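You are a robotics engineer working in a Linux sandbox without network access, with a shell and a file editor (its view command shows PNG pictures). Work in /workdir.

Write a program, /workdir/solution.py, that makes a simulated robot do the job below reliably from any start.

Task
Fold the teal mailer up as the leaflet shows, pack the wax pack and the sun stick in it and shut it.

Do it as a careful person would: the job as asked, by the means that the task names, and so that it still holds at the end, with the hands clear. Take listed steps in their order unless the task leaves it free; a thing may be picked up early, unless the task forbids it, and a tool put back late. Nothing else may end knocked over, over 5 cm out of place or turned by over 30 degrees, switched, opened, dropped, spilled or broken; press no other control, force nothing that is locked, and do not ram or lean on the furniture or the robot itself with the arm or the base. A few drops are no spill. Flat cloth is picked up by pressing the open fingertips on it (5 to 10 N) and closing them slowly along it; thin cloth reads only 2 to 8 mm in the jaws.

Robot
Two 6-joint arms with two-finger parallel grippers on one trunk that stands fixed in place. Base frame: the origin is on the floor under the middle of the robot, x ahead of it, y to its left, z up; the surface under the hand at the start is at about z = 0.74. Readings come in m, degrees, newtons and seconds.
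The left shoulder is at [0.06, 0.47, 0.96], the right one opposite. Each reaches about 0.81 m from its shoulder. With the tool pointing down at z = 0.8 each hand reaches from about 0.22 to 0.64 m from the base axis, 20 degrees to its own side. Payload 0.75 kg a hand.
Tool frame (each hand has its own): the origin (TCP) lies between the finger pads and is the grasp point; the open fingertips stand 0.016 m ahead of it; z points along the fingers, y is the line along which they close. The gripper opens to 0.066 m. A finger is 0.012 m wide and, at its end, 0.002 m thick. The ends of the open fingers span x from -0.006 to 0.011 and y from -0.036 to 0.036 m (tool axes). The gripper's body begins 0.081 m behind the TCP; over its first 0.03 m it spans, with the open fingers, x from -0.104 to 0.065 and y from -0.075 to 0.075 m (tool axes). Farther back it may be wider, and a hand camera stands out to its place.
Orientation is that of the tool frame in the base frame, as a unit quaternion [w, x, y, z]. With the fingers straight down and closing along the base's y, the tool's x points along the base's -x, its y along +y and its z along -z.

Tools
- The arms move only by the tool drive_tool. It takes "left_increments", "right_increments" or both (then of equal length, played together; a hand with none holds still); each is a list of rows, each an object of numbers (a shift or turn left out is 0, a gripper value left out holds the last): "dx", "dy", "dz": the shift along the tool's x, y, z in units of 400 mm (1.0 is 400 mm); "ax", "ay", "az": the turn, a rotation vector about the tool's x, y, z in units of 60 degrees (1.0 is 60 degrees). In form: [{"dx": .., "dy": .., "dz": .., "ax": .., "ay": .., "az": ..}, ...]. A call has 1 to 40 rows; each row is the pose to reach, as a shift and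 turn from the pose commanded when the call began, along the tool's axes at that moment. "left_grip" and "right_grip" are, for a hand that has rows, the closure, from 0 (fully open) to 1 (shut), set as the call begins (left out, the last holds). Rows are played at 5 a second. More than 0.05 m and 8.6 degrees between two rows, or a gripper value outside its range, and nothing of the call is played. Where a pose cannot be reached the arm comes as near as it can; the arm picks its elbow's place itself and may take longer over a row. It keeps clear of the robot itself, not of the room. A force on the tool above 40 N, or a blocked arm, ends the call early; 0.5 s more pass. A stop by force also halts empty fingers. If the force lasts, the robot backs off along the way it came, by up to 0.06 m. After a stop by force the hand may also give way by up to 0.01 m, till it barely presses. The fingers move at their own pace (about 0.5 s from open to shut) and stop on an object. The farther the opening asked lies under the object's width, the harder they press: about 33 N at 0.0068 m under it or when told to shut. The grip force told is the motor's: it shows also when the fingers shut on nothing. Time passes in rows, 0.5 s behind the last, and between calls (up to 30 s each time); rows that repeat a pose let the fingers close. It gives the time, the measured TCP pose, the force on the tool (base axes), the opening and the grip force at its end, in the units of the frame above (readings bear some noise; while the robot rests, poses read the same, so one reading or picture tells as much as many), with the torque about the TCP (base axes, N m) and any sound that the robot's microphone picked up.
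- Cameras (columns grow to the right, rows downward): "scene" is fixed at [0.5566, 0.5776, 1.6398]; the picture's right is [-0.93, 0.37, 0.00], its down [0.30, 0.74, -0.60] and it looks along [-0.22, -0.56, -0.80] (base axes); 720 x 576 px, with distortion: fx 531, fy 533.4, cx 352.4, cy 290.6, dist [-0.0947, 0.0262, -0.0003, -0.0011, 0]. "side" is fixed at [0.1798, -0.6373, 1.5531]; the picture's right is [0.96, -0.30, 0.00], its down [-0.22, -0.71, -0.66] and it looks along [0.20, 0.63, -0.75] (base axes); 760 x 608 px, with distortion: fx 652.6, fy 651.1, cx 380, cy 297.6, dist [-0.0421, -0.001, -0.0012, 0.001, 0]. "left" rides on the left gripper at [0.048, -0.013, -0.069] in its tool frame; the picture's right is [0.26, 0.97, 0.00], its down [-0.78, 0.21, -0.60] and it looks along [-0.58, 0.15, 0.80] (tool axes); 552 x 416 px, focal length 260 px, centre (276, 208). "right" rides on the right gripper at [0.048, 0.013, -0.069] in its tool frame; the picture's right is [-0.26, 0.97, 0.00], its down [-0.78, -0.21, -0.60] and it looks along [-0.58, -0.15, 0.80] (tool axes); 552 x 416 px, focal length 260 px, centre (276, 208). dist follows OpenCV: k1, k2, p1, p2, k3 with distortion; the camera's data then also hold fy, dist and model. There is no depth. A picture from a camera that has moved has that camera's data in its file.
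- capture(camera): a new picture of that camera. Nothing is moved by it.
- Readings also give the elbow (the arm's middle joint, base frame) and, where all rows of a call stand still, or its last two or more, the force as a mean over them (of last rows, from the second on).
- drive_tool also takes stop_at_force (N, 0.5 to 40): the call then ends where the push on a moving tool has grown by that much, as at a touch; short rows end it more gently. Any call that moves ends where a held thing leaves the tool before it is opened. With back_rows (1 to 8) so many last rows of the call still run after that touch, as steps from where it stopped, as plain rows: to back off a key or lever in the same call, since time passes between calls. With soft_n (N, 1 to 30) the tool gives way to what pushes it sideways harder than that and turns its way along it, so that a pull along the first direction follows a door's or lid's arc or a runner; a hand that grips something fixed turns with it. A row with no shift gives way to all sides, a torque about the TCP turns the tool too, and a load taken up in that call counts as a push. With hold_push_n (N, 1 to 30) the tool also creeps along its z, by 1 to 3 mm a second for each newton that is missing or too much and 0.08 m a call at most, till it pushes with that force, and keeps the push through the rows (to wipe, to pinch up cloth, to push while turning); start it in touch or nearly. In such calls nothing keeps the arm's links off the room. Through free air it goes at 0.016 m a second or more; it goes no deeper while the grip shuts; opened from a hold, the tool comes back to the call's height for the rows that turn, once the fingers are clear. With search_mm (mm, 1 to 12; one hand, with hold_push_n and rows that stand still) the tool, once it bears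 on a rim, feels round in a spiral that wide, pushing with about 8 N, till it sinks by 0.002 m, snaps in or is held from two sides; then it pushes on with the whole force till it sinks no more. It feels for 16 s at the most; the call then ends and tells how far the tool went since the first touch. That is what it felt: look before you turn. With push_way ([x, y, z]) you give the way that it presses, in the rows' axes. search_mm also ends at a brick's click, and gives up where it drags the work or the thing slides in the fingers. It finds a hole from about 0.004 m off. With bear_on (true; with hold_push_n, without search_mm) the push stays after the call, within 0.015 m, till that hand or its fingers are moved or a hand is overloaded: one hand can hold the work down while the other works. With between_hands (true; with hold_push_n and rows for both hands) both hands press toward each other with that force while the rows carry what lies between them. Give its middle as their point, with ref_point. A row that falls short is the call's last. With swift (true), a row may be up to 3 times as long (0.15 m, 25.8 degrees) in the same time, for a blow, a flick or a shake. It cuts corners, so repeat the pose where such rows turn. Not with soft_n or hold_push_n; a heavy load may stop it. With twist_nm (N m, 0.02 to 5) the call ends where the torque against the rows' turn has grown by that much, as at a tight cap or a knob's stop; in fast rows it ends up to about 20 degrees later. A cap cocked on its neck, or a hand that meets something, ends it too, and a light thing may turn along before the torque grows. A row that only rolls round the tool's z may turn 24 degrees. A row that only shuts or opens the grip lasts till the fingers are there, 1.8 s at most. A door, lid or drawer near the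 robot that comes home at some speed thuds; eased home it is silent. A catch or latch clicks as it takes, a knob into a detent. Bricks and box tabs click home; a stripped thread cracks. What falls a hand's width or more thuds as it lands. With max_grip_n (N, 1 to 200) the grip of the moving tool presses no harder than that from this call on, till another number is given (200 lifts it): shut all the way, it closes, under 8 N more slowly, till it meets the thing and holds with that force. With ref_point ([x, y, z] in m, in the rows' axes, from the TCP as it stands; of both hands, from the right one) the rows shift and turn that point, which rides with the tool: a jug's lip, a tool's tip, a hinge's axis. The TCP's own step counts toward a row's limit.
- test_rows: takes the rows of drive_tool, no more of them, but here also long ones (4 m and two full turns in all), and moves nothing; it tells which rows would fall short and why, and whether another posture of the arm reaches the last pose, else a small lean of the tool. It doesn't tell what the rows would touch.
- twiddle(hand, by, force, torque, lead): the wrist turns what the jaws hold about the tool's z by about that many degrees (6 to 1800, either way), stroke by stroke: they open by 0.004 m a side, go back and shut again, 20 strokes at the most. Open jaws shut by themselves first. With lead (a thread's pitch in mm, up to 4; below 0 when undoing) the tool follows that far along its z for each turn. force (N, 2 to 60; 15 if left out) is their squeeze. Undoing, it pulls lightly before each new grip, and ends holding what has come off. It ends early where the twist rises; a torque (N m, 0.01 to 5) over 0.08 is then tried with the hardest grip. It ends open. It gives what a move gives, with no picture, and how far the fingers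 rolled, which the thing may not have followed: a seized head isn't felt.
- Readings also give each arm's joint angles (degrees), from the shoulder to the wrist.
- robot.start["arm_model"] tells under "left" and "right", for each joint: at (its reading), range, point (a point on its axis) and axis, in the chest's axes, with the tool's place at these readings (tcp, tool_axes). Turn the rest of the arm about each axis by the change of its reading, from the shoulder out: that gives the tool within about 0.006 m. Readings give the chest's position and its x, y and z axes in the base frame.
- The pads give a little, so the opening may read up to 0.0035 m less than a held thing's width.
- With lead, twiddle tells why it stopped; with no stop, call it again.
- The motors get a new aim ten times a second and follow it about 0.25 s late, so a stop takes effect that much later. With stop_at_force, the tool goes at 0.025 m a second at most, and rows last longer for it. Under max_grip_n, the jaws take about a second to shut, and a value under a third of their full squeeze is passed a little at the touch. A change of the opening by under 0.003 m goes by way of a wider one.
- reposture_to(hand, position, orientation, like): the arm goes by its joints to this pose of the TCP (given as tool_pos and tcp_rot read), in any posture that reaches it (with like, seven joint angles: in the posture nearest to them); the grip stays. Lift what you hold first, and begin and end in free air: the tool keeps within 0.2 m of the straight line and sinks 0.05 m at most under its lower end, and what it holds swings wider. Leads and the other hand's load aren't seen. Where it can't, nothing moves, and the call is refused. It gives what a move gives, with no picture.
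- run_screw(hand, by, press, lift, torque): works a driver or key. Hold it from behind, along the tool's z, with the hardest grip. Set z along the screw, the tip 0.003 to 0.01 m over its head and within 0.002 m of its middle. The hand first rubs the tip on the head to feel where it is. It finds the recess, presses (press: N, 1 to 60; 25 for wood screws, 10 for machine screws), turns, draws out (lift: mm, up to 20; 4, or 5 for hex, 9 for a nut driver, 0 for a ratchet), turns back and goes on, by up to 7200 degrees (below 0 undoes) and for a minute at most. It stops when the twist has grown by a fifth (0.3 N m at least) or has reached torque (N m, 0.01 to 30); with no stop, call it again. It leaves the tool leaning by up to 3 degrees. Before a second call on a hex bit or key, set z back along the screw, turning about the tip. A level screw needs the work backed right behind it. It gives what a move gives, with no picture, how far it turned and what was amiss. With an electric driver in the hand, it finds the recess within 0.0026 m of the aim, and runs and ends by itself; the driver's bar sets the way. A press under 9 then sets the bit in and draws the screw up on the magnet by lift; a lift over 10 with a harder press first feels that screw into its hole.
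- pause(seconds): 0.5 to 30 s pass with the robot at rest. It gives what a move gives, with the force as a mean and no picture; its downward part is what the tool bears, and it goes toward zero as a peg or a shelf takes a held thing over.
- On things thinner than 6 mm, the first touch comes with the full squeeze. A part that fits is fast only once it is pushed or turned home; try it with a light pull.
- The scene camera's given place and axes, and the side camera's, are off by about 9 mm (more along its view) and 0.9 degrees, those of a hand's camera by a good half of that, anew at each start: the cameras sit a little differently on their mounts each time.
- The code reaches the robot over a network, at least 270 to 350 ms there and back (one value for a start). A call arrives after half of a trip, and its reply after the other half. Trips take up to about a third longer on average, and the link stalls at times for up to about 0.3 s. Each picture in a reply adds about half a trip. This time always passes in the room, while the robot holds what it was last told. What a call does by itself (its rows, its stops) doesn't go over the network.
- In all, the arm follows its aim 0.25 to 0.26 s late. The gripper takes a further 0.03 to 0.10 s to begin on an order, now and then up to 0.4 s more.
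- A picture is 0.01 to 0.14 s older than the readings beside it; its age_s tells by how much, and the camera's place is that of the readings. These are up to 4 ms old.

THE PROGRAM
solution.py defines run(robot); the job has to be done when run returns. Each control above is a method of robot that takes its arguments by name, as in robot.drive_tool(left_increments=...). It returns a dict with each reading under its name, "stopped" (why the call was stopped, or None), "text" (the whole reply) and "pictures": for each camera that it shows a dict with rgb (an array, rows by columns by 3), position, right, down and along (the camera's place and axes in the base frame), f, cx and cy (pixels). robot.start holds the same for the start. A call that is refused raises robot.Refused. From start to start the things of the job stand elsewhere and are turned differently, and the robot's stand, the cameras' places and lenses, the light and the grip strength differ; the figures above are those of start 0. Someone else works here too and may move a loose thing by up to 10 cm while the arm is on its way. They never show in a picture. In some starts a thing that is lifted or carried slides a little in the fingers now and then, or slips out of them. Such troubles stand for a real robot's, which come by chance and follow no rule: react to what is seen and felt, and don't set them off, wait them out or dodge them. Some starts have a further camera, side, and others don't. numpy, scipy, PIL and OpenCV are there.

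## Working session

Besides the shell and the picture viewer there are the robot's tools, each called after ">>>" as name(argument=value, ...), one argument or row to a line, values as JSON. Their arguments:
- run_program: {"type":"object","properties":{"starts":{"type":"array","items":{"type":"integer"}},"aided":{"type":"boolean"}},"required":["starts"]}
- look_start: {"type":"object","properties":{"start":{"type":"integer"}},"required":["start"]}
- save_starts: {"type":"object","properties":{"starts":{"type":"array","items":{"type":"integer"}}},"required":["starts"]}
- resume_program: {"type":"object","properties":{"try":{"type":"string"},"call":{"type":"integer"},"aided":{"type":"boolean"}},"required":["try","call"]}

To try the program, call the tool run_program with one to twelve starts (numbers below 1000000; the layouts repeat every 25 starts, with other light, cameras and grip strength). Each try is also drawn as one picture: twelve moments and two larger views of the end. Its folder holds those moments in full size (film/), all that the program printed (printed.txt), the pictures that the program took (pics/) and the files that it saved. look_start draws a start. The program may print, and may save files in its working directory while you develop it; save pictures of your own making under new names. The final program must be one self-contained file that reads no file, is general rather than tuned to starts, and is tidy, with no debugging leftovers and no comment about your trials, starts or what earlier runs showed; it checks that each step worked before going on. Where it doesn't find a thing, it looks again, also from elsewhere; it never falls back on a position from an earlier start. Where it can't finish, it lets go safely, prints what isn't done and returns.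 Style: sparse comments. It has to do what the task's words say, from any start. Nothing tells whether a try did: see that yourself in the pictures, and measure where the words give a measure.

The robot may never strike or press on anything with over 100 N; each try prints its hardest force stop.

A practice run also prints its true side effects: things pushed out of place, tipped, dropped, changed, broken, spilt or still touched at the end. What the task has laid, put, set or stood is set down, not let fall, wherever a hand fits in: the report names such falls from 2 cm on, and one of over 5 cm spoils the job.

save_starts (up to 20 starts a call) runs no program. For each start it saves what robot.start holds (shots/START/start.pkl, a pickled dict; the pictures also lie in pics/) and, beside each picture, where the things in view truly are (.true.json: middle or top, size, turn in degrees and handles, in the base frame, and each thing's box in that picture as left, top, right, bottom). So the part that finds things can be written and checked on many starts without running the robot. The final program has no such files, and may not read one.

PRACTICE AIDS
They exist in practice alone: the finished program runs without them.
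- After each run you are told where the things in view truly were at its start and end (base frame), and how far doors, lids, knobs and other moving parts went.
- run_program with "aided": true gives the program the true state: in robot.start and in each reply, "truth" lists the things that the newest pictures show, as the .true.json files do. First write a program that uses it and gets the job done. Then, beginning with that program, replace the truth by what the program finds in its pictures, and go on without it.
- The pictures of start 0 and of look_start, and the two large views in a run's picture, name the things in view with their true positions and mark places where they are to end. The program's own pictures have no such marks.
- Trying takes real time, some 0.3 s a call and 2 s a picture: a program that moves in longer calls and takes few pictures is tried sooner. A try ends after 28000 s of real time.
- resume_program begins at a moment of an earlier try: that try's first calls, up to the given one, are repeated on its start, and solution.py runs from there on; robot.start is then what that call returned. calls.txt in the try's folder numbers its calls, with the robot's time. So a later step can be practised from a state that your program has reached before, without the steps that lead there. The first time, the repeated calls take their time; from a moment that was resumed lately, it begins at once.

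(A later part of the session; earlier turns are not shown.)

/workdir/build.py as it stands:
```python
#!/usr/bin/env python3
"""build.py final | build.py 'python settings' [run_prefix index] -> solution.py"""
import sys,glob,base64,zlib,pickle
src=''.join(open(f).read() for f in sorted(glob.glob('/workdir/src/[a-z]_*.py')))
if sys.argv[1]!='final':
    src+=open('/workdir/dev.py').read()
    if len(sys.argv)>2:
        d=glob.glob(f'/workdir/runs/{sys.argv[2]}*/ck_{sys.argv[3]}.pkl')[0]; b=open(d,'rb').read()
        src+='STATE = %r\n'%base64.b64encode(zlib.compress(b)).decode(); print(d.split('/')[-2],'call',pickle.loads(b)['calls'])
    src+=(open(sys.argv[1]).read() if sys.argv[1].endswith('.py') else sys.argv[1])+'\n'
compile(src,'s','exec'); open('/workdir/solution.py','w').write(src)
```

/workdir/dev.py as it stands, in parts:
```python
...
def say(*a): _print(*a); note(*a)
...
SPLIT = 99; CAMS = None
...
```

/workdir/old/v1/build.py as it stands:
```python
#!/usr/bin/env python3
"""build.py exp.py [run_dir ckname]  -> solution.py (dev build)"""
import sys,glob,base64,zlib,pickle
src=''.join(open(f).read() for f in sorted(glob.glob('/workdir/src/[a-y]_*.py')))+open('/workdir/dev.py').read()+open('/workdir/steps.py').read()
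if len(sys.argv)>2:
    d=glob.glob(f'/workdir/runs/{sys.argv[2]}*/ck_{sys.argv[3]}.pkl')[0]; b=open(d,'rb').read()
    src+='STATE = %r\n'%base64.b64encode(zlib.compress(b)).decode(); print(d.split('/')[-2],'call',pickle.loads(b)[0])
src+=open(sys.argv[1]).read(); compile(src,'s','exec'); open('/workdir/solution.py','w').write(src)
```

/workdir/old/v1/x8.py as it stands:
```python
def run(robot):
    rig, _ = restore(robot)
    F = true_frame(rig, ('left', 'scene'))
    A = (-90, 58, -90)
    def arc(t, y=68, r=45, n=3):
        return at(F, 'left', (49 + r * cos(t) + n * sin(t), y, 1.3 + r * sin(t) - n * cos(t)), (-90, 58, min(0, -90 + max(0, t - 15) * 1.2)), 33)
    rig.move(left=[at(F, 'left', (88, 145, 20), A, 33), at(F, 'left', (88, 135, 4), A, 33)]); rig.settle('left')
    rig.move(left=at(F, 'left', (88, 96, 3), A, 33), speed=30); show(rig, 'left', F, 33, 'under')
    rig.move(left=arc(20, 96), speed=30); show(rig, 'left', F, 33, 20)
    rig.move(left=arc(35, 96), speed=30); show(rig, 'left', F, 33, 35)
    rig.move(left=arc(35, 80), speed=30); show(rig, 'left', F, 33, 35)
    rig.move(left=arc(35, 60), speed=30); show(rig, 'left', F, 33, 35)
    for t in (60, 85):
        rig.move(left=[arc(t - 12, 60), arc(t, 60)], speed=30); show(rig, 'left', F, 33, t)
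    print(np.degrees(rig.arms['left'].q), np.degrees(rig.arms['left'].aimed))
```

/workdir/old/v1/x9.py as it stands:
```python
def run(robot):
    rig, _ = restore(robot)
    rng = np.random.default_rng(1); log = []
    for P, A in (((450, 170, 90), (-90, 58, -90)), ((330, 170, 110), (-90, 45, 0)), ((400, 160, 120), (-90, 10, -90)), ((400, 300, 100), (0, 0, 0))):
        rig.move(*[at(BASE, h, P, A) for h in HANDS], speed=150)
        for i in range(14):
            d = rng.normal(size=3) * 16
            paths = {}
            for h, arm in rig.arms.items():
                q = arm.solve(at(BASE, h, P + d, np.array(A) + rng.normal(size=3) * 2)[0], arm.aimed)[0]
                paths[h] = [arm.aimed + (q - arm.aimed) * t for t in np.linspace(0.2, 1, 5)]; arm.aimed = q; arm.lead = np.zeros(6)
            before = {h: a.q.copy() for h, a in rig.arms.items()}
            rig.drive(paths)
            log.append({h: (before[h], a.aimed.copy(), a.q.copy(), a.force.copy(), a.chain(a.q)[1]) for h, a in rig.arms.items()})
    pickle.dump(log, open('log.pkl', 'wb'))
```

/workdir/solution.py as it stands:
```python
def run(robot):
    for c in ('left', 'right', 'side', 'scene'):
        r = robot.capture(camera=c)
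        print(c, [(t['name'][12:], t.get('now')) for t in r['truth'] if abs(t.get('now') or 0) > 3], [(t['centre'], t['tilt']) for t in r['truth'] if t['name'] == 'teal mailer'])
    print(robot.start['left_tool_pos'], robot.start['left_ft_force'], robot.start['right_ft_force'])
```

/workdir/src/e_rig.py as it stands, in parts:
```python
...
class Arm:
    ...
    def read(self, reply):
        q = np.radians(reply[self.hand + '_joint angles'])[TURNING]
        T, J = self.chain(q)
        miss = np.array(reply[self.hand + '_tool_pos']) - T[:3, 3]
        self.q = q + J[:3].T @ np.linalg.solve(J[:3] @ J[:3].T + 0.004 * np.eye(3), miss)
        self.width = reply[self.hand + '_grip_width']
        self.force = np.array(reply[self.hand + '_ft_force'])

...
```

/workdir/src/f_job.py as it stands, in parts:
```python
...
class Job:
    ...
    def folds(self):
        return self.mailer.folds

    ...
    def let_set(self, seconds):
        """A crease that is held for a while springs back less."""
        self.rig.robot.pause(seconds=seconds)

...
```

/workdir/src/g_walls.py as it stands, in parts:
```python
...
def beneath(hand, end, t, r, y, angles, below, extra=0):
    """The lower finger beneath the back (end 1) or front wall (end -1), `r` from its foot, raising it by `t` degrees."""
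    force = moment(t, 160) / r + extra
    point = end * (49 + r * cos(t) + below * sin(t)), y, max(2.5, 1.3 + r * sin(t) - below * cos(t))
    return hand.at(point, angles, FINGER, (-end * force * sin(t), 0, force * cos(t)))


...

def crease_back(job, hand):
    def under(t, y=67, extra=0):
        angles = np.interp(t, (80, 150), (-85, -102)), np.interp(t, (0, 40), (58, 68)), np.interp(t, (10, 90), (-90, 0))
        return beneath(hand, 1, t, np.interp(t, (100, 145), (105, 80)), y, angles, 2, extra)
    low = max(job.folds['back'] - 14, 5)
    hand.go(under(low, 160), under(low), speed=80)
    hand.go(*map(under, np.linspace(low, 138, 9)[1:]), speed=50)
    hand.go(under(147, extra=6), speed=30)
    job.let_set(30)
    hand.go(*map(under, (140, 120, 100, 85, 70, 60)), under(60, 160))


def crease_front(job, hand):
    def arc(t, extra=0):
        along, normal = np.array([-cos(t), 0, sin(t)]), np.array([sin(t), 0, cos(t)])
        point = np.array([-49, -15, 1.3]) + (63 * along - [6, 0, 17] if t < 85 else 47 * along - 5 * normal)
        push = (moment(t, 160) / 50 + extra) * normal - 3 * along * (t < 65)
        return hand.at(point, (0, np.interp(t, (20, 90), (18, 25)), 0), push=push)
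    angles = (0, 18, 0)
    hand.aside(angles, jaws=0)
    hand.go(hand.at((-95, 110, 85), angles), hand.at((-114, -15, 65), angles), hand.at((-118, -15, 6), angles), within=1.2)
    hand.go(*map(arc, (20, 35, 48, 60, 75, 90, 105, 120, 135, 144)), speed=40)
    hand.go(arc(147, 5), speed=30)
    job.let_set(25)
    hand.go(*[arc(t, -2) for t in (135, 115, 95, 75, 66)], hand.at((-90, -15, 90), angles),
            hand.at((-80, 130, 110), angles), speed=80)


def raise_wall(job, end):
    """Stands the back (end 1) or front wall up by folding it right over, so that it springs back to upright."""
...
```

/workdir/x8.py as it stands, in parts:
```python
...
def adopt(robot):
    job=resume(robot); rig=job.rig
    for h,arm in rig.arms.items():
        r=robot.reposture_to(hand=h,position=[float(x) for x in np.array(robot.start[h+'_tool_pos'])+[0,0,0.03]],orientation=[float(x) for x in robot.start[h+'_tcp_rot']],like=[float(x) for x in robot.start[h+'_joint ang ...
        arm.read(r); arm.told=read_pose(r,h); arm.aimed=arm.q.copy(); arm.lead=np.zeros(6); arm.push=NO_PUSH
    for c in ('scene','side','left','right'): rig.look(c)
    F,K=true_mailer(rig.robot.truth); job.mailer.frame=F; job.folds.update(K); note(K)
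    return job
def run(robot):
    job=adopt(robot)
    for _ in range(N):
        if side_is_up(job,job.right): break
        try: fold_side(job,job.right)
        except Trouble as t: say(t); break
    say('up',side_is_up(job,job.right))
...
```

View /workdir/tmp/m.png

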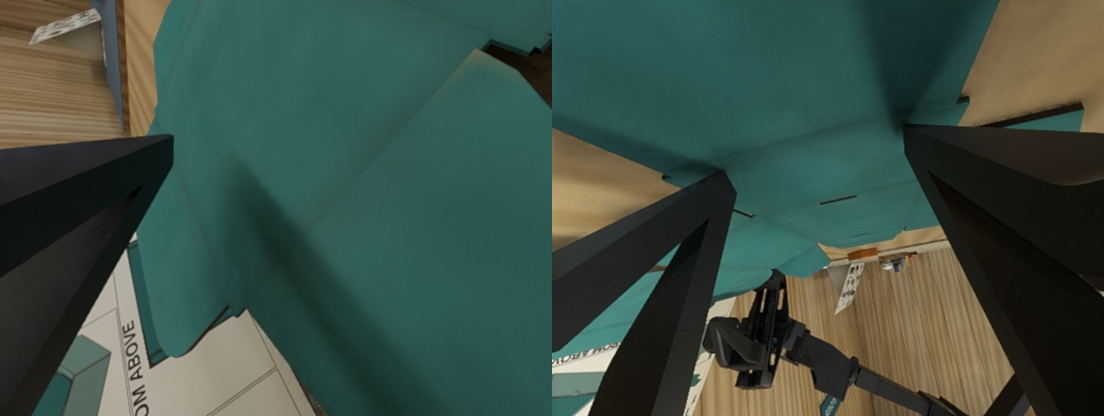

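>>> resume_program(
  try="076_start411",
  call=146,
  aided=true,
)

```text
start 411: the program ran to its end; ended at 279 s after 4 calls; force stops 0; side effects: guest mailer right side is still touched; picture: runs/081_start411/film.png
truly, at the start (base frame, m): teal mailer middle [0.347, -0.004, 0.741], turned -131.0 degrees; wax pack middle [0.392, 0.255, 0.75], turned 17.0 degrees; teal mailer inside top [0.35, -0.007, 0.743], turned -131.0 degrees; sun stick middle [0.348, -0.324, 0.749], turned -96.0 degrees; teal mailer left front ear middle [0.354, 0.124, 0.741], turned to -0.0 degrees (shut 90.0, open 0.0); teal mailer front wall middle [0.286, 0.048, 0.741], turned to 0.0 degrees (shut 90.0, open 0.0); teal mailer left outer wall middle [0.422, 0.083, 0.741], turned to -0.0 degrees (shut 90.0, open 0.0); teal mailer left wall top middle [0.445, 0.109, 0.741], turned to -0.0 degrees (shut 90.0, open 0.0); teal mailer left inner wall middle [0.467, 0.135, 0.741], turned to -0.0 degrees (shut 90.0, open 0.0); teal mailer right outer wall middle [0.272, -0.091, 0.741], turned to -0.0 degrees (shut 90.0, open 0.0); teal mailer right wall top middle [0.249, -0.118, 0.741], turned to -0.0 degrees (shut 90.0, open 0.0); teal mailer right inner wall middle [0.227, -0.143, 0.741], turned to -0.0 degrees (shut 90.0, open 0.0); teal mailer right back ear middle [0.341, -0.132, 0.741], turned to 0.0 degrees (shut 90.0, open 0.0); teal mailer right front ear middle [0.221, -0.029, 0.741], turned to -0.0 degrees (shut 90.0, open 0.0); teal mailer left back ear middle [0.473, 0.021, 0.741], turned to 0.0 degrees (shut 90.0, open 0.0); teal mailer back wall middle [0.408, -0.057, 0.741], turned to -0.0 degrees (shut 90.0, open 0.0)
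truly, at the end (base frame, m): teal mailer middle [0.361, 0.002, 0.742], turned -96.0 degrees; wax pack middle [0.436, 0.433, 0.75], turned 50.0 degrees; teal mailer inside top [0.365, 0.001, 0.743], turned -96.0 degrees; sun stick middle [0.435, -0.436, 0.749], turned -51.0 degrees; teal mailer right wall top middle [0.344, -0.147, 0.741], turned to 2.0 degrees (shut 90.0, open 0.0); teal mailer right outer wall middle [0.348, -0.112, 0.741], turned to -0.2 degrees (shut 90.0, open 0.0); teal mailer right inner wall middle [0.34, -0.181, 0.743], turned to -0.0 degrees (shut 90.0, open 0.0); teal mailer left front ear middle [0.294, 0.111, 0.742], turned to 0.0 degrees (shut 90.0, open 0.0); teal mailer left outer wall middle [0.374, 0.116, 0.742], turned to 0.4 degrees (shut 90.0, open 0.0); teal mailer right back ear middle [0.427, -0.107, 0.751], turned to 0.3 degrees (shut 90.0, open 0.0); teal mailer right front ear middle [0.271, -0.09, 0.742], turned to 1.2 degrees (shut 90.0, open 0.0); teal mailer left wall top middle [0.378, 0.151, 0.742], turned to 0.1 degrees (shut 90.0, open 0.0); teal mailer front wall middle [0.281, 0.011, 0.742], turned to 0.7 degrees (shut 90.0, open 0.0); teal mailer left back ear middle [0.445, 0.09, 0.763], turned to 38.0 degrees (shut 90.0, open 0.0); teal mailer left inner wall middle [0.381, 0.185, 0.742], turned to 0.3 degrees (shut 90.0, open 0.0); teal mailer back wall middle [0.44, -0.007, 0.751], turned to 18.0 degrees (shut 90.0, open 0.0)
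truly, parts that move: teal mailer left front ear turns from 90 (shut) to 0 (open) degrees: -0 at the start, -0 to -0 on the way, 0 at the end; teal mailer front wall turns from 90 (shut) to 0 (open) degrees: 0 at the start, 0 to 0.9 on the way, 0.7 at the end; teal mailer left outer wall turns from 90 (shut) to 0 (open) degrees: -0 at the start, -0 to 0.4 on the way, 0.4 at the end; teal mailer left wall top turns from 90 (shut) to 0 (open) degrees: -0 at the start, -0 to 0.1 on the way, 0.1 at the end; teal mailer left inner wall turns from 90 (shut) to 0 (open) degrees: -0 at the start, -0 to 0.3 on the way, 0.3 at the end; teal mailer right outer wall turns from 90 (shut) to 0 (open) degrees: -0 at the start, -0.2 to 0.7 on the way, -0.2 at the end; teal mailer right wall top turns from 90 (shut) to 0 (open) degrees: -0 at the start, -0 to 2 on the way, 2 at the end; teal mailer right inner wall turns from 90 (shut) to 0 (open) degrees: -0 at the start, -0 to -0 on the way, -0 at the end
left [('left back ear', 38.0), ('back wall', 18.0)] [([0.361, 0.002, 0.742], 0)]
right [('left back ear', 38.0), ('back wall', 18.0)] [([0.361, 0.002, 0.742], 0)]
side [('left back ear', 38.0), ('back wall', 18.0)] [([0.361, 0.002, 0.742], 0)]
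scene [('left back ear', 38.0), ('back wall', 18.0)] [([0.361, 0.002, 0.742], 0)]
[0.3306, 0.0924, 0.8072] [-5.2, 2.9, 4.6] [-1.1, 2.3, 23.0]
```

```bash
cd /workdir; cat x8.py; sed -n 1,118p src/e_rig.py; tail -5 runs/076_start411/full.txt | cut -c1-200
```

```text
WATCH=['roll_side','roll_again','latch_side','stand_back_wall']; CAMS=['side']; SPLIT=2
def adopt(robot):
    job=resume(robot); rig=job.rig
    for h,arm in rig.arms.items():
        r=robot.reposture_to(hand=h,position=[float(x) for x in np.array(robot.start[h+'_tool_pos'])+[0,0,0.03]],orientation=[float(x) for x in robot.start[h+'_tcp_rot']],like=[float(x) for x in robot.start[h+'_joint angles']])
        arm.read(r); arm.told=read_pose(r,h); arm.aimed=arm.q.copy(); arm.lead=np.zeros(6); arm.push=NO_PUSH
    for c in ('scene','side','left','right'): rig.look(c)
    F,K=true_mailer(rig.robot.truth); job.mailer.frame=F; job.folds.update(K); note(K)
    return job
def run(robot):
    job=adopt(robot)
    for _ in range(N):
        if side_is_up(job,job.right): break
        try: fold_side(job,job.right)
        except Trouble as t: say(t); break
    say('up',side_is_up(job,job.right))
N=1
TIP = np.array([3.7, 0.0, 17.0]) * MM
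FULL_WIDTH = 0.066
PLAY = np.radians([0.35, 0.65, 0.46, 0.18, 0.13, 0.3])
STIFFNESS = np.array([85, 260, 260, 55, 80, 30])
TURNING = [0, 1, 3, 4, 5, 6]


def read_pose(reply, hand):
    w, x, y, z = reply[hand + '_tcp_rot']
    return pose(reply[hand + '_tool_pos'], Rotation.from_quat([x, y, z, w]).as_matrix())


class Arm:
    """Kinematics of one arm as it is read, and the errors between that and the truth."""
    # Joint zeros, the arm's footing, the camera on the hand.
    SPREAD = np.r_[0.02, 0.01, 0.01, 0.05, 0.05, 0.05, 0.008, 0.005, 0.002, [0.006] * 3, [0.004] * 3, [0.006] * 3]

    def __init__(self, start, hand):
        model = start['arm_model'][hand]
        chest = pose(start['chest position'], np.array(start['chest axes']).T)
        self.hand = hand
        self.zero = np.radians(model['at'])[TURNING]
        self.range = np.radians(model['range'])[TURNING]
        self.points = place(chest, np.array(model['point'])[TURNING])
        self.axes = np.array([chest[:3, :3] @ unit(model['axis'][j]) for j in TURNING])
        self.home = chest @ pose(model['tcp'], turn(turn_of(np.array(model['tool_axes']).T)))
        self.mount = inv(read_pose(start, hand)) @ Picture(hand, start['pictures'][hand]).told
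        self.errors = np.zeros(18)
        self.mount_errors = []
        self.read(start)
        self.told = read_pose(start, hand)
        self.aimed = self.q.copy()
        self.lead = np.zeros(6)
        self.push = NO_PUSH

    def posture(self, q):
        """The tool's pose and, for each joint, a point on its axis and the axis."""
        T, points, axes = np.eye(4), [], []
        for point, axis, angle in zip(self.points, self.axes, q - self.zero):
            points.append(place(T, point))
            axes.append(T[:3, :3] @ axis)
            T = T @ about(point, axis * angle)
        return T @ self.home, np.array(points), np.array(axes)

    def chain(self, q):
        T, points, axes = self.posture(q)
        return T, np.vstack([np.cross(axes, place(T, TIP) - points).T, 0.2 * axes.T])

    def hides(self, q, eye, P):
        """How many of the points the arm hides from a camera at `eye`."""
        T, points, _ = self.posture(q)
        links = np.linspace(points, np.vstack([points[1:], T[:3, 3]]), 8).reshape(-1, 1, 3)
        rays = (P - eye) / np.linalg.norm(P - eye, axis=1, keepdims=True)
        return np.sum(np.linalg.norm(np.cross(links - eye, rays), axis=2).min(0) < 60 * MM)

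    def footing(self, errors):
        return shifted(about(self.points[1], errors[9:12]), errors[6:9])

    def truly(self, q, errors=None):
        errors = self.errors if errors is None else errors
        return self.footing(errors) @ self.chain(q + errors[:6])[0]

    def camera(self, q, errors=None):
        errors = self.errors if errors is None else errors
        return self.truly(q, errors) @ self.mount @ nudge(errors[12:])

    def solve(self, goal, q, wrist=True):
        """Joint readings for a true pose, the wrist bent down; without `wrist`, for the fingertip's place alone."""
        goal, q = inv(self.footing(self.errors)) @ goal, q + self.errors[:6]
        n = 6 if wrist else 3
        for _ in range(60):
            T, J = self.chain(q)
            miss = np.r_[place(goal, TIP) - place(T, TIP), 0.2 * turn_of(goal[:3, :3] @ T[:3, :3].T)][:n]
            if np.linalg.norm(miss) < 3e-5:
                break
            dq = np.linalg.solve(J[:n, :n].T @ J[:n, :n] + 2e-5 * np.eye(n), J[:n, :n].T @ miss)
            q[:n] += dq / max(1, np.abs(dq).max() / 0.3)
        if wrist and q[4] < 0:
            q[3:] = q[3] + np.pi, -q[4], q[5] + np.pi
        q = np.radians(wrap(np.degrees(q - self.errors[:6])))
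        if np.linalg.norm(miss) > 2 * MM or np.any(np.abs(q - self.range.mean(1)) > np.ptp(self.range, axis=1) / 2):
            raise Trouble(f'the {self.hand} hand cannot reach {np.round(goal[:3, 3], 3)}')
        return q

    def strain(self, q, push):
        """How far the soft joints must be led for the fingertip to exert this force."""
        return self.chain(q)[1][:3].T @ push / STIFFNESS

    def rows(self, path):
        twists = [twist(inv(self.told) @ self.chain(q)[0]) for q in path]
        return [dict(zip(('dx', 'dy', 'dz', 'ax', 'ay', 'az'), map(float, np.r_[v[:3] / 0.4, np.degrees(v[3:]) / 60])))
                for v in twists]

    def read(self, reply):
        q = np.radians(reply[self.hand + '_joint angles'])[TURNING]
        T, J = self.chain(q)
        miss = np.array(reply[self.hand + '_tool_pos']) - T[:3, 3]
        self.q = q + J[:3].T @ np.linalg.solve(J[:3] @ J[:3].T + 0.004 * np.eye(3), miss)
        self.width = reply[self.hand + '_grip_width']
        self.force = np.array(reply[self.hand + '_ft_force'])

    @property
    def now(self):
        return self.truly(self.q)

    @property
    def command(self):
        return self.aimed + self.lead + self.strain(self.aimed, self.push)

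    @property
    def goal(self):
        return self.truly(self.aimed)


class Rig:
    """Moves the arms in true coordinates and takes pictures with true camera poses."""

    def __init__(self, robot):
[156] raise_wall:1271 lbe=38 | 361 2 -6  || err 2.3 0.3 -0.2 
[163] raise_wall:1262  | 361 2 -6  || err 1.7 0.6 -0.2 
[178] raise_wall:1271  | 361 2 -6  || err 2.1 1.1 -0.0 
[178] Not done: raising the back wall; raising the front wall; folding the left ears; folding the right ears; folding the right side; folding the left side; packing the sun stick; packing the wax pack
calls 178 clock 395.1 F=0 B=20 Lid=-1 Tk=1 lo=1 lt=1 li=-2 lfe=1 lbe=38 lw=1 ro=1 rt=-1 ri=1 rfe=1 rbe=1 rw=0
```

```bash
cd /workdir; python3 - <<'EOF'
s=open('x8.py').read()
head=s[s.index('def adopt'):s.index('def run')]
open('x9.py','w').write("WATCH=['crease_back']; CAMS=['side','left']; SPLIT=1\n"+head+"""def run(robot):
    job=adopt(robot)
    Job.let_set=lambda job,s: None
    try: raise_wall(job,1)
    except Trouble as t: say(t)
""")
EOF
./build.py x9.py 076_start411 3
```

```text
076_start411 call 73
```

>>> resume_program(
  try="076_start411",
  call=156,
  aided=true,
)

```text
start 411: the program ran to its end; ended at 397 s after 77 calls; force stops 0; side effects: none; picture: runs/082_start411/film.png
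truly, at the start (base frame, m): teal mailer middle [0.347, -0.004, 0.741], turned -131.0 degrees; wax pack middle [0.392, 0.255, 0.75], turned 17.0 degrees; teal mailer inside top [0.35, -0.007, 0.743], turned -131.0 degrees; sun stick middle [0.348, -0.324, 0.749], turned -96.0 degrees; teal mailer left front ear middle [0.354, 0.124, 0.741], turned to -0.0 degrees (shut 90.0, open 0.0); teal mailer front wall middle [0.286, 0.048, 0.741], turned to 0.0 degrees (shut 90.0, open 0.0); teal mailer left outer wall middle [0.422, 0.083, 0.741], turned to -0.0 degrees (shut 90.0, open 0.0); teal mailer left wall top middle [0.445, 0.109, 0.741], turned to -0.0 degrees (shut 90.0, open 0.0); teal mailer left inner wall middle [0.467, 0.135, 0.741], turned to -0.0 degrees (shut 90.0, open 0.0); teal mailer right outer wall middle [0.272, -0.091, 0.741], turned to -0.0 degrees (shut 90.0, open 0.0); teal mailer right wall top middle [0.249, -0.118, 0.741], turned to -0.0 degrees (shut 90.0, open 0.0); teal mailer right inner wall middle [0.227, -0.143, 0.741], turned to -0.0 degrees (shut 90.0, open 0.0); teal mailer right back ear middle [0.341, -0.132, 0.741], turned to 0.0 degrees (shut 90.0, open 0.0); teal mailer right front ear middle [0.221, -0.029, 0.741], turned to -0.0 degrees (shut 90.0, open 0.0); teal mailer left back ear middle [0.473, 0.021, 0.741], turned to 0.0 degrees (shut 90.0, open 0.0); teal mailer back wall middle [0.408, -0.057, 0.741], turned to -0.0 degrees (shut 90.0, open 0.0)
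truly, at the end (base frame, m): teal mailer middle [0.361, 0.001, 0.742], turned -96.0 degrees; wax pack middle [0.436, 0.433, 0.75], turned 50.0 degrees; teal mailer inside top [0.365, 0.001, 0.743], turned -96.0 degrees; sun stick middle [0.435, -0.436, 0.749], turned -51.0 degrees; teal mailer left inner wall middle [0.381, 0.184, 0.743], turned to 1.2 degrees (shut 90.0, open 0.0); teal mailer right inner wall middle [0.34, -0.181, 0.742], turned to 0.6 degrees (shut 90.0, open 0.0); teal mailer left wall top middle [0.377, 0.15, 0.742], turned to 1.1 degrees (shut 90.0, open 0.0); teal mailer right wall top middle [0.344, -0.148, 0.742], turned to 0.3 degrees (shut 90.0, open 0.0); teal mailer left outer wall middle [0.373, 0.116, 0.742], turned to 0.3 degrees (shut 90.0, open 0.0); teal mailer right outer wall middle [0.348, -0.113, 0.742], turned to -0.1 degrees (shut 90.0, open 0.0); teal mailer left front ear middle [0.293, 0.111, 0.742], turned to -0.0 degrees (shut 90.0, open 0.0); teal mailer right back ear middle [0.426, -0.108, 0.751], turned to 0.3 degrees (shut 90.0, open 0.0); teal mailer left back ear middle [0.444, 0.089, 0.763], turned to 38.3 degrees (shut 90.0, open 0.0); teal mailer right front ear middle [0.271, -0.091, 0.742], turned to 1.3 degrees (shut 90.0, open 0.0); teal mailer right lid wing middle [0.503, -0.11, 0.775], turned to 0.1 degrees (shut 90.0, open 0.0); teal mailer left lid wing middle [0.524, 0.079, 0.775], turned to 1.1 degrees (shut 90.0, open 0.0)
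truly, parts that move: teal mailer left front ear turns from 90 (shut) to 0 (open) degrees: -0 at the start, -0 to -0 on the way, -0 at the end; teal mailer front wall turns from 90 (shut) to 0 (open) degrees: 0 at the start, 0 to 0.9 on the way, 0.5 at the end; teal mailer left outer wall turns from 90 (shut) to 0 (open) degrees: -0 at the start, -0.7 to 0.4 on the way, 0.3 at the end; teal mailer left wall top turns from 90 (shut) to 0 (open) degrees: -0 at the start, -0 to 1.2 on the way, 1.1 at the end; teal mailer left inner wall turns from 90 (shut) to 0 (open) degrees: -0 at the start, -0 to 1.2 on the way, 1.2 at the end; teal mailer right outer wall turns from 90 (shut) to 0 (open) degrees: -0 at the start, -0.2 to 7.1 on the way, -0.1 at the end; teal mailer right wall top turns from 90 (shut) to 0 (open) degrees: -0 at the start, -0 to 8.8 on the way, 0.3 at the end; teal mailer right inner wall turns from 90 (shut) to 0 (open) degrees: -0 at the start, -0 to 0.6 on the way, 0.6 at the end
```

```bash
cd /workdir; cat runs/082_start411/full.txt | cut -c1-200; cat mm.py
```

```text
{'right inner': -0.0, 'left inner': 0.2, 'right top': 1.3, 'left top': 0.1, 'right outer': -0.0, 'left outer': 0.3, 'left front ear': 0.0, 'right back ear': 0.3, 'right front ear': 1.1, 'left back ear
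[84] raise_wall:1273 B=19 lbe=38 | 361 2 -6  || err 1.9 0.6 -0.2 
     [88] crease_back:1243 l tip [152.  144.3  36.1] miss [-3.3  1.1 -0.9] f [-10.   3.   4.] w 66.1  | 361 1 -6/0
     [91] crease_back:1243 l tip [150.5  51.   34.3] miss [-4.7  0.8 -2.7] f [-11.   5.   4.] w 66.1  | 361 1 -6/0
     [94] crease_back:1244 l tip [137.7  53.2  61.9] miss [-3.4  1.2 -5.1] f [12. -5. -6.] w 66.1  | 361 1 -6/4
     [97] crease_back:1244 l tip [114.4  56.9  87.7] miss [-1.8  2.1 -3.1] f [12. -4. -6.] w 66.1 rt=4 lw=4 ro=4 B=27 | 361 0 -6/8
     [100] crease_back:1244 l tip [ 86.1  59.5 102.9] miss [-0.2  2.6 -2.7] f [11. -3. -6.] w 66.1 rt=8 | 360 -2 -6/15
     [103] crease_back:1244 l tip [ 56.5  65.4 108.9] miss [ 2.7  5.5 -2.2] f [10. -3. -5.] w 66.1 lbe=64 ro=7 lw=1 | 360 -3 -6/16
     [106] crease_back:1244 l tip [ 17.6  64.6 105.8] miss [-3.8 -0.2 -1.5] f [ 8. -4. -6.] w 66.1 rt=0 ro=-0 lbe=38 B=18 | 361 1 -6/0
     [109] crease_back:1244 l tip [-12.2  68.1  98.5] miss [-4.   0.5 -2.2] f [ 7. -3. -6.] w 66.1  | 360 1 -6/0
     [112] crease_back:1244 l tip [-34.7  71.7  81.5] miss [-4.   1.7 -0.4] f [ 2. -0.  2.] w 66.1  | 360 1 -6/0
     [115] crease_back:1244 l tip [-48.   74.2  57.5] miss [-3.4  2.  -1.4] f [-7.  2.  4.] w 66.1  | 360 1 -6/0
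     [118] crease_back:1245 l tip [-63.5  73.9  37.6] miss [-14.1   0.5  -9. ] f [-5.  4.  5.] w 66.1  | 360 1 -6/0
     [121] crease_back:1247 l tip [-48.5  74.2  54.4] miss [-2.8  1.7 -1.6] f [ 6. -4. -6.] w 66.1  | 360 1 -6/0
     [124] crease_back:1247 l tip [-33.9  68.7  81.8] miss [-4.8 -1.  -1.8] f [ 8. -2. -7.] w 66.1  | 360 1 -6/0
     [127] crease_back:1247 l tip [ -4.3  65.9 105.4] miss [-4.  -1.   0.3] f [-2.  1. -5.] w 66.1  | 360 1 -6/0
     [130] crease_back:1247 l tip [ 25.4  62.9 109.2] miss [-2.  -0.7  0.5] f [-8.  3.  3.] w 66.1  | 360 1 -6/0
     [133] crease_back:1247 l tip [ 55.7  59.9 111. ] miss [-1.1  0.3 -0. ] f [-7.  3.  2.] w 66.1  | 360 1 -6/0
     [136] crease_back:1247 l tip [ 73.5  59.2 106.8] miss [-3.   1.4 -1.5] f [-9.  3.  3.] w 66.1  | 360 1 -6/0
     [139] crease_back:1247 l tip [ 74.1 151.  108.1] miss [-2.4  0.2 -0.1] f [ 9. -2. -5.] w 66.1  | 360 1 -6/0
[148] raise_wall:1282  | 361 1 -6  || err 1.7 1.0 -0.2 
#!/usr/bin/env python3
"""mm.py run n [cols] [width] [pattern] [skip]: last n pictures; fixed-camera ones are cropped round the mailer."""
import sys,glob,json,cv2,numpy as np
run=sorted(glob.glob(f'/workdir/runs/{sys.argv[1]}*'))[-1]; a=sys.argv[2:]+[None]*5
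n=int(a[0]); cols=int(a[1] or 4); W=int(a[2] or 400); pat=a[3] or ''; skip=int(a[4] or 0)
fs=[f for f in sorted(glob.glob(run+'/pics/*.png'),key=lambda f:int(f.split('/')[-1].split('_')[0])) if any(p in f.split('/')[-1] for p in pat.split(','))]; fs=fs[len(fs)-n-skip:len(fs)-skip] if len(fs)>=n+skip else fs
T=[]
for f in fs:
    im=cv2.imread(f); name=f.split('/')[-1][:-4]
    if 'scene' in name or 'side' in name:
        d=json.load(open(f[:-4]+'.json')); p=np.array([0.39,0,0.8])-d['position']; z=p@d['along']
        c=np.array([p@d['right'],p@d['down']])/z*d['f']+[d['cx'],d['cy']]; w=0.56/z*d['f']
        M=np.array([[W/w,0,W/2-c[0]*W/w],[0,W/w,W*3/8-c[1]*W/w]]); im=cv2.warpAffine(im,M,(W,W*3//4),flags=cv2.INTER_CUBIC)
    else: im=cv2.resize(im,(W,W*3//4),interpolation=cv2.INTER_AREA)
    im=np.uint8(255*(im/255.)**0.7); cv2.putText(im,name,(2,12),0,0.45,(0,255,255),1); T.append(im)
while len(T)%cols: T.append(T[0]*0)
cv2.imwrite('/workdir/tmp/m.png',np.vstack([np.hstack(T[i:i+cols]) for i in range(0,len(T),cols)]))
```

```bash
cd /workdir; ./mm.py 082 12 4 400 side,left 26
```

```text
(no output)
```

View /workdir/tmp/m.png

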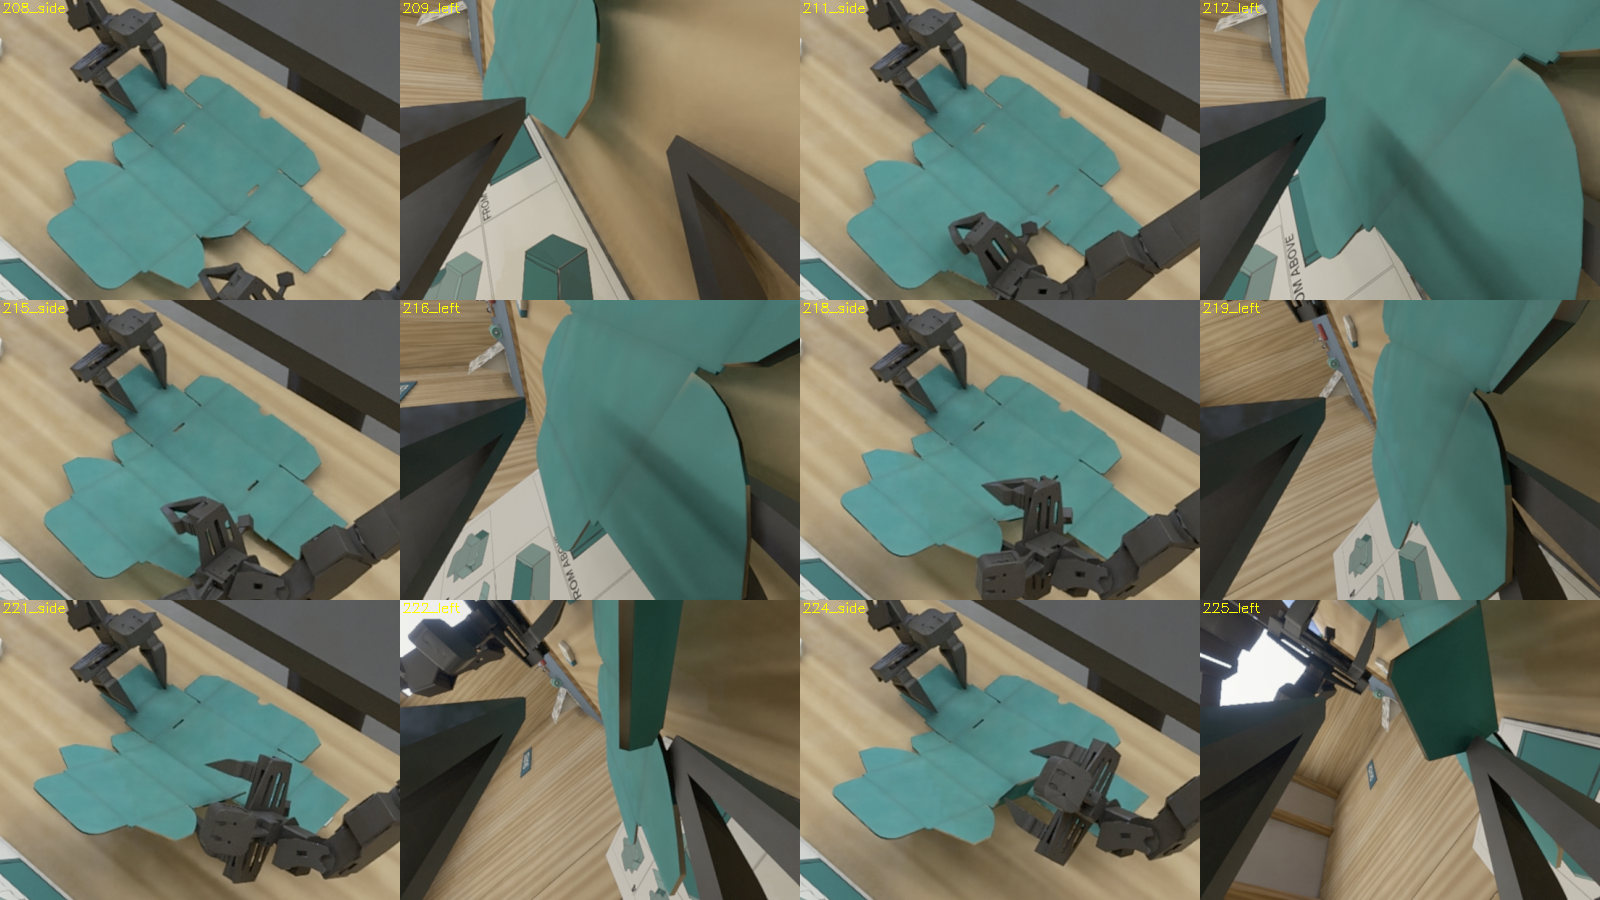

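```bash
cd /workdir; python3 - <<'EOF'
p='src/g_walls.py'; s=open(p).read()
s=s.replace("np.interp(t, (100, 145), (105, 80)), y, angles, 2, extra)","np.interp(t, (10, 40, 75, 100, 145), (112, 132, 132, 108, 80)), y, angles, 2, extra)")
open(p,'w').write(s)
EOF
sed -i "s/CAMS=\['side','left'\]/CAMS=['side']/" x9.py; ./build.py x9.py 076_start411 3
```

```text
076_start411 call 73
```

>>> resume_program(
  try="076_start411",
  call=156,
  aided=true,
)

```text
start 411: the program ran to its end; ended at 390 s after 59 calls; force stops 0; side effects: none; picture: runs/083_start411/film.png
truly, at the start (base frame, m): teal mailer middle [0.347, -0.004, 0.741], turned -131.0 degrees; wax pack middle [0.392, 0.255, 0.75], turned 17.0 degrees; teal mailer inside top [0.35, -0.007, 0.743], turned -131.0 degrees; sun stick middle [0.348, -0.324, 0.749], turned -96.0 degrees; teal mailer left front ear middle [0.354, 0.124, 0.741], turned to -0.0 degrees (shut 90.0, open 0.0); teal mailer front wall middle [0.286, 0.048, 0.741], turned to 0.0 degrees (shut 90.0, open 0.0); teal mailer left outer wall middle [0.422, 0.083, 0.741], turned to -0.0 degrees (shut 90.0, open 0.0); teal mailer left wall top middle [0.445, 0.109, 0.741], turned to -0.0 degrees (shut 90.0, open 0.0); teal mailer left inner wall middle [0.467, 0.135, 0.741], turned to -0.0 degrees (shut 90.0, open 0.0); teal mailer right outer wall middle [0.272, -0.091, 0.741], turned to -0.0 degrees (shut 90.0, open 0.0); teal mailer right wall top middle [0.249, -0.118, 0.741], turned to -0.0 degrees (shut 90.0, open 0.0); teal mailer right inner wall middle [0.227, -0.143, 0.741], turned to -0.0 degrees (shut 90.0, open 0.0); teal mailer right back ear middle [0.341, -0.132, 0.741], turned to 0.0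 degrees (shut 90.0, open 0.0); teal mailer right front ear middle [0.221, -0.029, 0.741], turned to -0.0 degrees (shut 90.0, open 0.0); teal mailer left back ear middle [0.473, 0.021, 0.741], turned to 0.0 degrees (shut 90.0, open 0.0); teal mailer back wall middle [0.408, -0.057, 0.741], turned to -0.0 degrees (shut 90.0, open 0.0)
truly, at the end (base frame, m): teal mailer middle [0.361, 0.002, 0.743], turned -96.0 degrees; wax pack middle [0.436, 0.433, 0.75], turned 50.0 degrees; teal mailer inside top [0.365, 0.001, 0.744], turned -96.0 degrees; sun stick middle [0.435, -0.436, 0.749], turned -51.0 degrees; teal mailer left inner wall middle [0.381, 0.185, 0.743], turned to 0.3 degrees (shut 90.0, open 0.0); teal mailer right inner wall middle [0.34, -0.181, 0.743], turned to 1.0 degrees (shut 90.0, open 0.0); teal mailer left wall top middle [0.378, 0.151, 0.743], turned to 0.1 degrees (shut 90.0, open 0.0); teal mailer right wall top middle [0.344, -0.147, 0.743], turned to 0.2 degrees (shut 90.0, open 0.0); teal mailer left outer wall middle [0.374, 0.116, 0.743], turned to 0.3 degrees (shut 90.0, open 0.0); teal mailer right outer wall middle [0.348, -0.112, 0.743], turned to -0.1 degrees (shut 90.0, open 0.0); teal mailer left front ear middle [0.294, 0.111, 0.744], turned to -0.0 degrees (shut 90.0, open 0.0); teal mailer right back ear middle [0.427, -0.107, 0.749], turned to 0.3 degrees (shut 90.0, open 0.0); teal mailer left back ear middle [0.446, 0.09, 0.762], turned to 37.4 degrees (shut 90.0, open 0.0); teal mailer right front ear middle [0.271, -0.09, 0.745], turned to 1.2 degrees (shut 90.0, open 0.0); teal mailer right lid wing middle [0.505, -0.11, 0.769], turned to 0.1 degrees (shut 90.0, open 0.0); teal mailer left lid wing middle [0.526, 0.079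, 0.769], turned to 0.4 degrees (shut 90.0, open 0.0)
truly, parts that move: teal mailer left front ear turns from 90 (shut) to 0 (open) degrees: -0 at the start, -0 to -0 on the way, -0 at the end; teal mailer front wall turns from 90 (shut) to 0 (open) degrees: 0 at the start, 0 to 0.7 on the way, 0.4 at the end; teal mailer left outer wall turns from 90 (shut) to 0 (open) degrees: -0 at the start, -0.3 to 0.3 on the way, 0.3 at the end; teal mailer left wall top turns from 90 (shut) to 0 (open) degrees: -0 at the start, -0 to 0.1 on the way, 0.1 at the end; teal mailer left inner wall turns from 90 (shut) to 0 (open) degrees: -0 at the start, -0 to 0.3 on the way, 0.3 at the end; teal mailer right outer wall turns from 90 (shut) to 0 (open) degrees: -0 at the start, -0.1 to 5.3 on the way, -0.1 at the end; teal mailer right wall top turns from 90 (shut) to 0 (open) degrees: -0 at the start, -0 to 7.2 on the way, 0.2 at the end; teal mailer right inner wall turns from 90 (shut) to 0 (open) degrees: -0 at the start, -0 to 1 on the way, 1 at the end
```

```bash
cd /workdir; tail -n +2 runs/083_start411/full.txt | cut -c1-200
```

```text
[84] raise_wall:1273 B=19 lbe=38 | 361 2 -6  || err 1.8 0.6 -0.2 
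     [88] crease_back:1243 l tip [159.2 144.5  36.6] miss [-3.   1.3 -1. ] f [-11.   3.   5.] w 66.1  | 361 2 -6/0
     [90] crease_back:1243 l tip [159.4  51.6  35.2] miss [-2.8  1.4 -2.4] f [-12.   5.   5.] w 66.1  | 361 2 -6/1
     [92] crease_back:1244 l tip [151.5  53.2  66.8] miss [-3.3  1.2 -5.7] f [12. -6. -6.] w 66.1  | 361 1 -6/5
     [94] crease_back:1244 l tip [134.9  56.9 102.3] miss [-1.6  2.1 -4.5] f [13. -5. -7.] w 66.1 rt=5 lw=4 ro=4 B=26 | 361 0 -6/9
     [96] crease_back:1244 l tip [102.2  59.9 124. ] miss [ 0.4  3.  -3.6] f [11. -4. -6.] w 66.1 lw=7 B=37 | 361 -1 -6/13
     [98] crease_back:1244 l tip [ 62.   60.9 134. ] miss [-0.4  0.9 -2.7] f [10. -2. -4.] w 66.1 rt=0 ro=-0 lw=0 B=16 | 361 2 -6/0
     [100] crease_back:1244 l tip [ 19.3  64.2 121.1] miss [-2.6 -0.7 -0.6] f [ 7. -3. -5.] w 66.1  | 361 2 -6/0
     [102] crease_back:1244 l tip [-11.8  67.4 101. ] miss [-2.9 -0.2 -2.4] f [ 2. -1.  3.] w 66.1  | 361 2 -6/0
     [104] crease_back:1244 l tip [-35.2  70.7  82. ] miss [-3.7  0.8 -1.1] f [ 2. -2.  2.] w 66.1  | 361 2 -6/0
     [106] crease_back:1244 l tip [-47.7  74.5  57.8] miss [-2.7  2.3 -1.4] f [-6.  2.  5.] w 66.1  | 361 2 -6/0
     [108] crease_back:1245 l tip [-62.2  73.8  36.5] miss [-12.8   0.4 -10. ] f [-5.  2.  4.] w 66.1  | 361 2 -6/0
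     [110] crease_back:1247 l tip [-48.   73.9  54.3] miss [-2.   1.4 -2. ] f [ 6. -4. -6.] w 66.1  | 361 2 -6/0
     [112] crease_back:1247 l tip [-34.   69.3  83.5] miss [-4.  -0.4 -1.6] f [ 6. -3. -6.] w 66.1  | 361 2 -6/0
     [114] crease_back:1247 l tip [ -3.2  66.1 107.7] miss [-2.4 -0.9 -0.3] f [-2.  0. -6.] w 66.1  | 361 2 -6/0
     [116] crease_back:1247 l tip [ 27.2  62.8 125.7] miss [-1.8 -0.8 -0.4] f [-2.  1. -5.] w 66.1  | 361 2 -6/0
     [118] crease_back:1247 l tip [ 65.6  60.2 136. ] miss [-0.5  0.5 -0.4] f [-8.  3.  3.] w 66.1  | 361 2 -6/0
     [120] crease_back:1247 l tip [ 87.4  59.6 129.7] miss [-2.6  1.9 -2. ] f [-9.  2.  2.] w 66.1  | 361 2 -6/0
     [122] crease_back:1247 l tip [ 88.3 151.3 130.5] miss [-1.7  0.6 -1.1] f [10. -3. -5.] w 66.1  | 361 2 -6/0
[130] raise_wall:1282  | 361 2 -6  || err 2.2 0.8 -0.2 
```

```bash
cd /workdir; python3 - <<'EOF'
p='src/g_walls.py'; s=open(p).read()
old=s[s.index("def crease_back"):s.index("def crease_front")]
new='''def crease_back(job, hand):
    """Reaches farther under the lid on the way up, as the mailer's near side lifts with it at first."""
    def under(t, y=None, extra=0):
        angles = np.interp(t, (80, 150), (-85, -102)), np.interp(t, (0, 40), (58, 68)), np.interp(t, (10, 90), (-90, 0))
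        r = np.interp(t, (10, 40, 75, 100, 145), (110, 128, 128, 108, 80))
        return beneath(hand, 1, t, r, y or np.interp(t, (10, 45, 80, 115), (67, 44, 44, 67)), angles, 2, extra)
    low = max(job.folds['back'] - 14, 5)
    hand.go(under(low, 160), under(low), speed=80)
    hand.go(*map(under, np.linspace(low, 138, 9)[1:]), speed=50)
    hand.go(under(147, extra=6), speed=30)
    job.let_set(30)
    hand.go(*[under(t, 67) for t in (140, 120, 100, 85, 70, 60)], under(60, 160))


'''
s=s.replace(old,new)
open(p,'w').write(s)
EOF
./build.py x9.py 076_start411 3
```

```text
076_start411 call 73
```

>>> resume_program(
  try="076_start411",
  call=156,
  aided=true,
)

```text
start 411: the program ran to its end; ended at 391 s after 59 calls; force stops 0; side effects: none; picture: runs/084_start411/film.png
truly, at the start (base frame, m): teal mailer middle [0.347, -0.004, 0.741], turned -131.0 degrees; wax pack middle [0.392, 0.255, 0.75], turned 17.0 degrees; teal mailer inside top [0.35, -0.007, 0.743], turned -131.0 degrees; sun stick middle [0.348, -0.324, 0.749], turned -96.0 degrees; teal mailer left front ear middle [0.354, 0.124, 0.741], turned to -0.0 degrees (shut 90.0, open 0.0); teal mailer front wall middle [0.286, 0.048, 0.741], turned to 0.0 degrees (shut 90.0, open 0.0); teal mailer left outer wall middle [0.422, 0.083, 0.741], turned to -0.0 degrees (shut 90.0, open 0.0); teal mailer left wall top middle [0.445, 0.109, 0.741], turned to -0.0 degrees (shut 90.0, open 0.0); teal mailer left inner wall middle [0.467, 0.135, 0.741], turned to -0.0 degrees (shut 90.0, open 0.0); teal mailer right outer wall middle [0.272, -0.091, 0.741], turned to -0.0 degrees (shut 90.0, open 0.0); teal mailer right wall top middle [0.249, -0.118, 0.741],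 turned to -0.0 degrees (shut 90.0, open 0.0); teal mailer right inner wall middle [0.227, -0.143, 0.741], turned to -0.0 degrees (shut 90.0, open 0.0); teal mailer right back ear middle [0.341, -0.132, 0.741], turned to 0.0 degrees (shut 90.0, open 0.0); teal mailer right front ear middle [0.221, -0.029, 0.741], turned to -0.0 degrees (shut 90.0, open 0.0); teal mailer left back ear middle [0.473, 0.021, 0.741], turned to 0.0 degrees (shut 90.0, open 0.0); teal mailer back wall middle [0.408, -0.057, 0.741], turned to -0.0 degrees (shut 90.0, open 0.0)
truly, at the end (base frame, m): teal mailer middle [0.36, 0.001, 0.742], turned -96.0 degrees; wax pack middle [0.436, 0.433, 0.75], turned 50.0 degrees; teal mailer inside top [0.364, 0.001, 0.743], turned -96.0 degrees; sun stick middle [0.435, -0.436, 0.749], turned -51.0 degrees; teal mailer left inner wall middle [0.379, 0.184, 0.743], turned to 1.1 degrees (shut 90.0, open 0.0); teal mailer right inner wall middle [0.34, -0.181, 0.742], turned to 0.4 degrees (shut 90.0, open 0.0); teal mailer right lid wing middle [0.429, -0.101, 0.836], turned to 0.1 degrees (shut 90.0, open 0.0); teal mailer left wall top middle [0.376, 0.15, 0.742], turned to 1.1 degrees (shut 90.0, open 0.0); teal mailer right wall top middle [0.344, -0.148, 0.742], turned to 0.3 degrees (shut 90.0, open 0.0); teal mailer left outer wall middle [0.372, 0.116, 0.741], turned to 0.0 degrees (shut 90.0, open 0.0); teal mailer left lid wing middle [0.45, 0.087, 0.836], turned to -0.8 degrees (shut 90.0, open 0.0); teal mailer right outer wall middle [0.348, -0.113, 0.742], turned to -0.0 degrees (shut 90.0, open 0.0); teal mailer right back ear middle [0.417, -0.107, 0.764], turned to -1.4 degrees (shut 90.0, open 0.0); teal mailer left front ear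 middle [0.292, 0.111, 0.742], turned to 0.0 degrees (shut 90.0, open 0.0); teal mailer left back ear middle [0.429, 0.092, 0.772], turned to 34.4 degrees (shut 90.0, open 0.0); teal mailer right front ear middle [0.27, -0.091, 0.742], turned to 1.3 degrees (shut 90.0, open 0.0)
truly, parts that move: teal mailer left front ear turns from 90 (shut) to 0 (open) degrees: -0 at the start, -0 to -0 on the way, 0 at the end; teal mailer front wall turns from 90 (shut) to 0 (open) degrees: 0 at the start, 0 to 0.7 on the way, 0.6 at the end; teal mailer left outer wall turns from 90 (shut) to 0 (open) degrees: -0 at the start, -11.4 to 0.3 on the way, 0 at the end; teal mailer left wall top turns from 90 (shut) to 0 (open) degrees: -0 at the start, -0 to 1.4 on the way, 1.1 at the end; teal mailer left inner wall turns from 90 (shut) to 0 (open) degrees: -0 at the start, -0 to 1.1 on the way, 1.1 at the end; teal mailer right outer wall turns from 90 (shut) to 0 (open) degrees: -0 at the start, -0.1 to 5 on the way, -0 at the end; teal mailer right wall top turns from 90 (shut) to 0 (open) degrees: -0 at the start, -0 to 7.2 on the way, 0.3 at the end; teal mailer right inner wall turns from 90 (shut) to 0 (open) degrees: -0 at the start, -0 to 0.4 on the way, 0.4 at the end
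```

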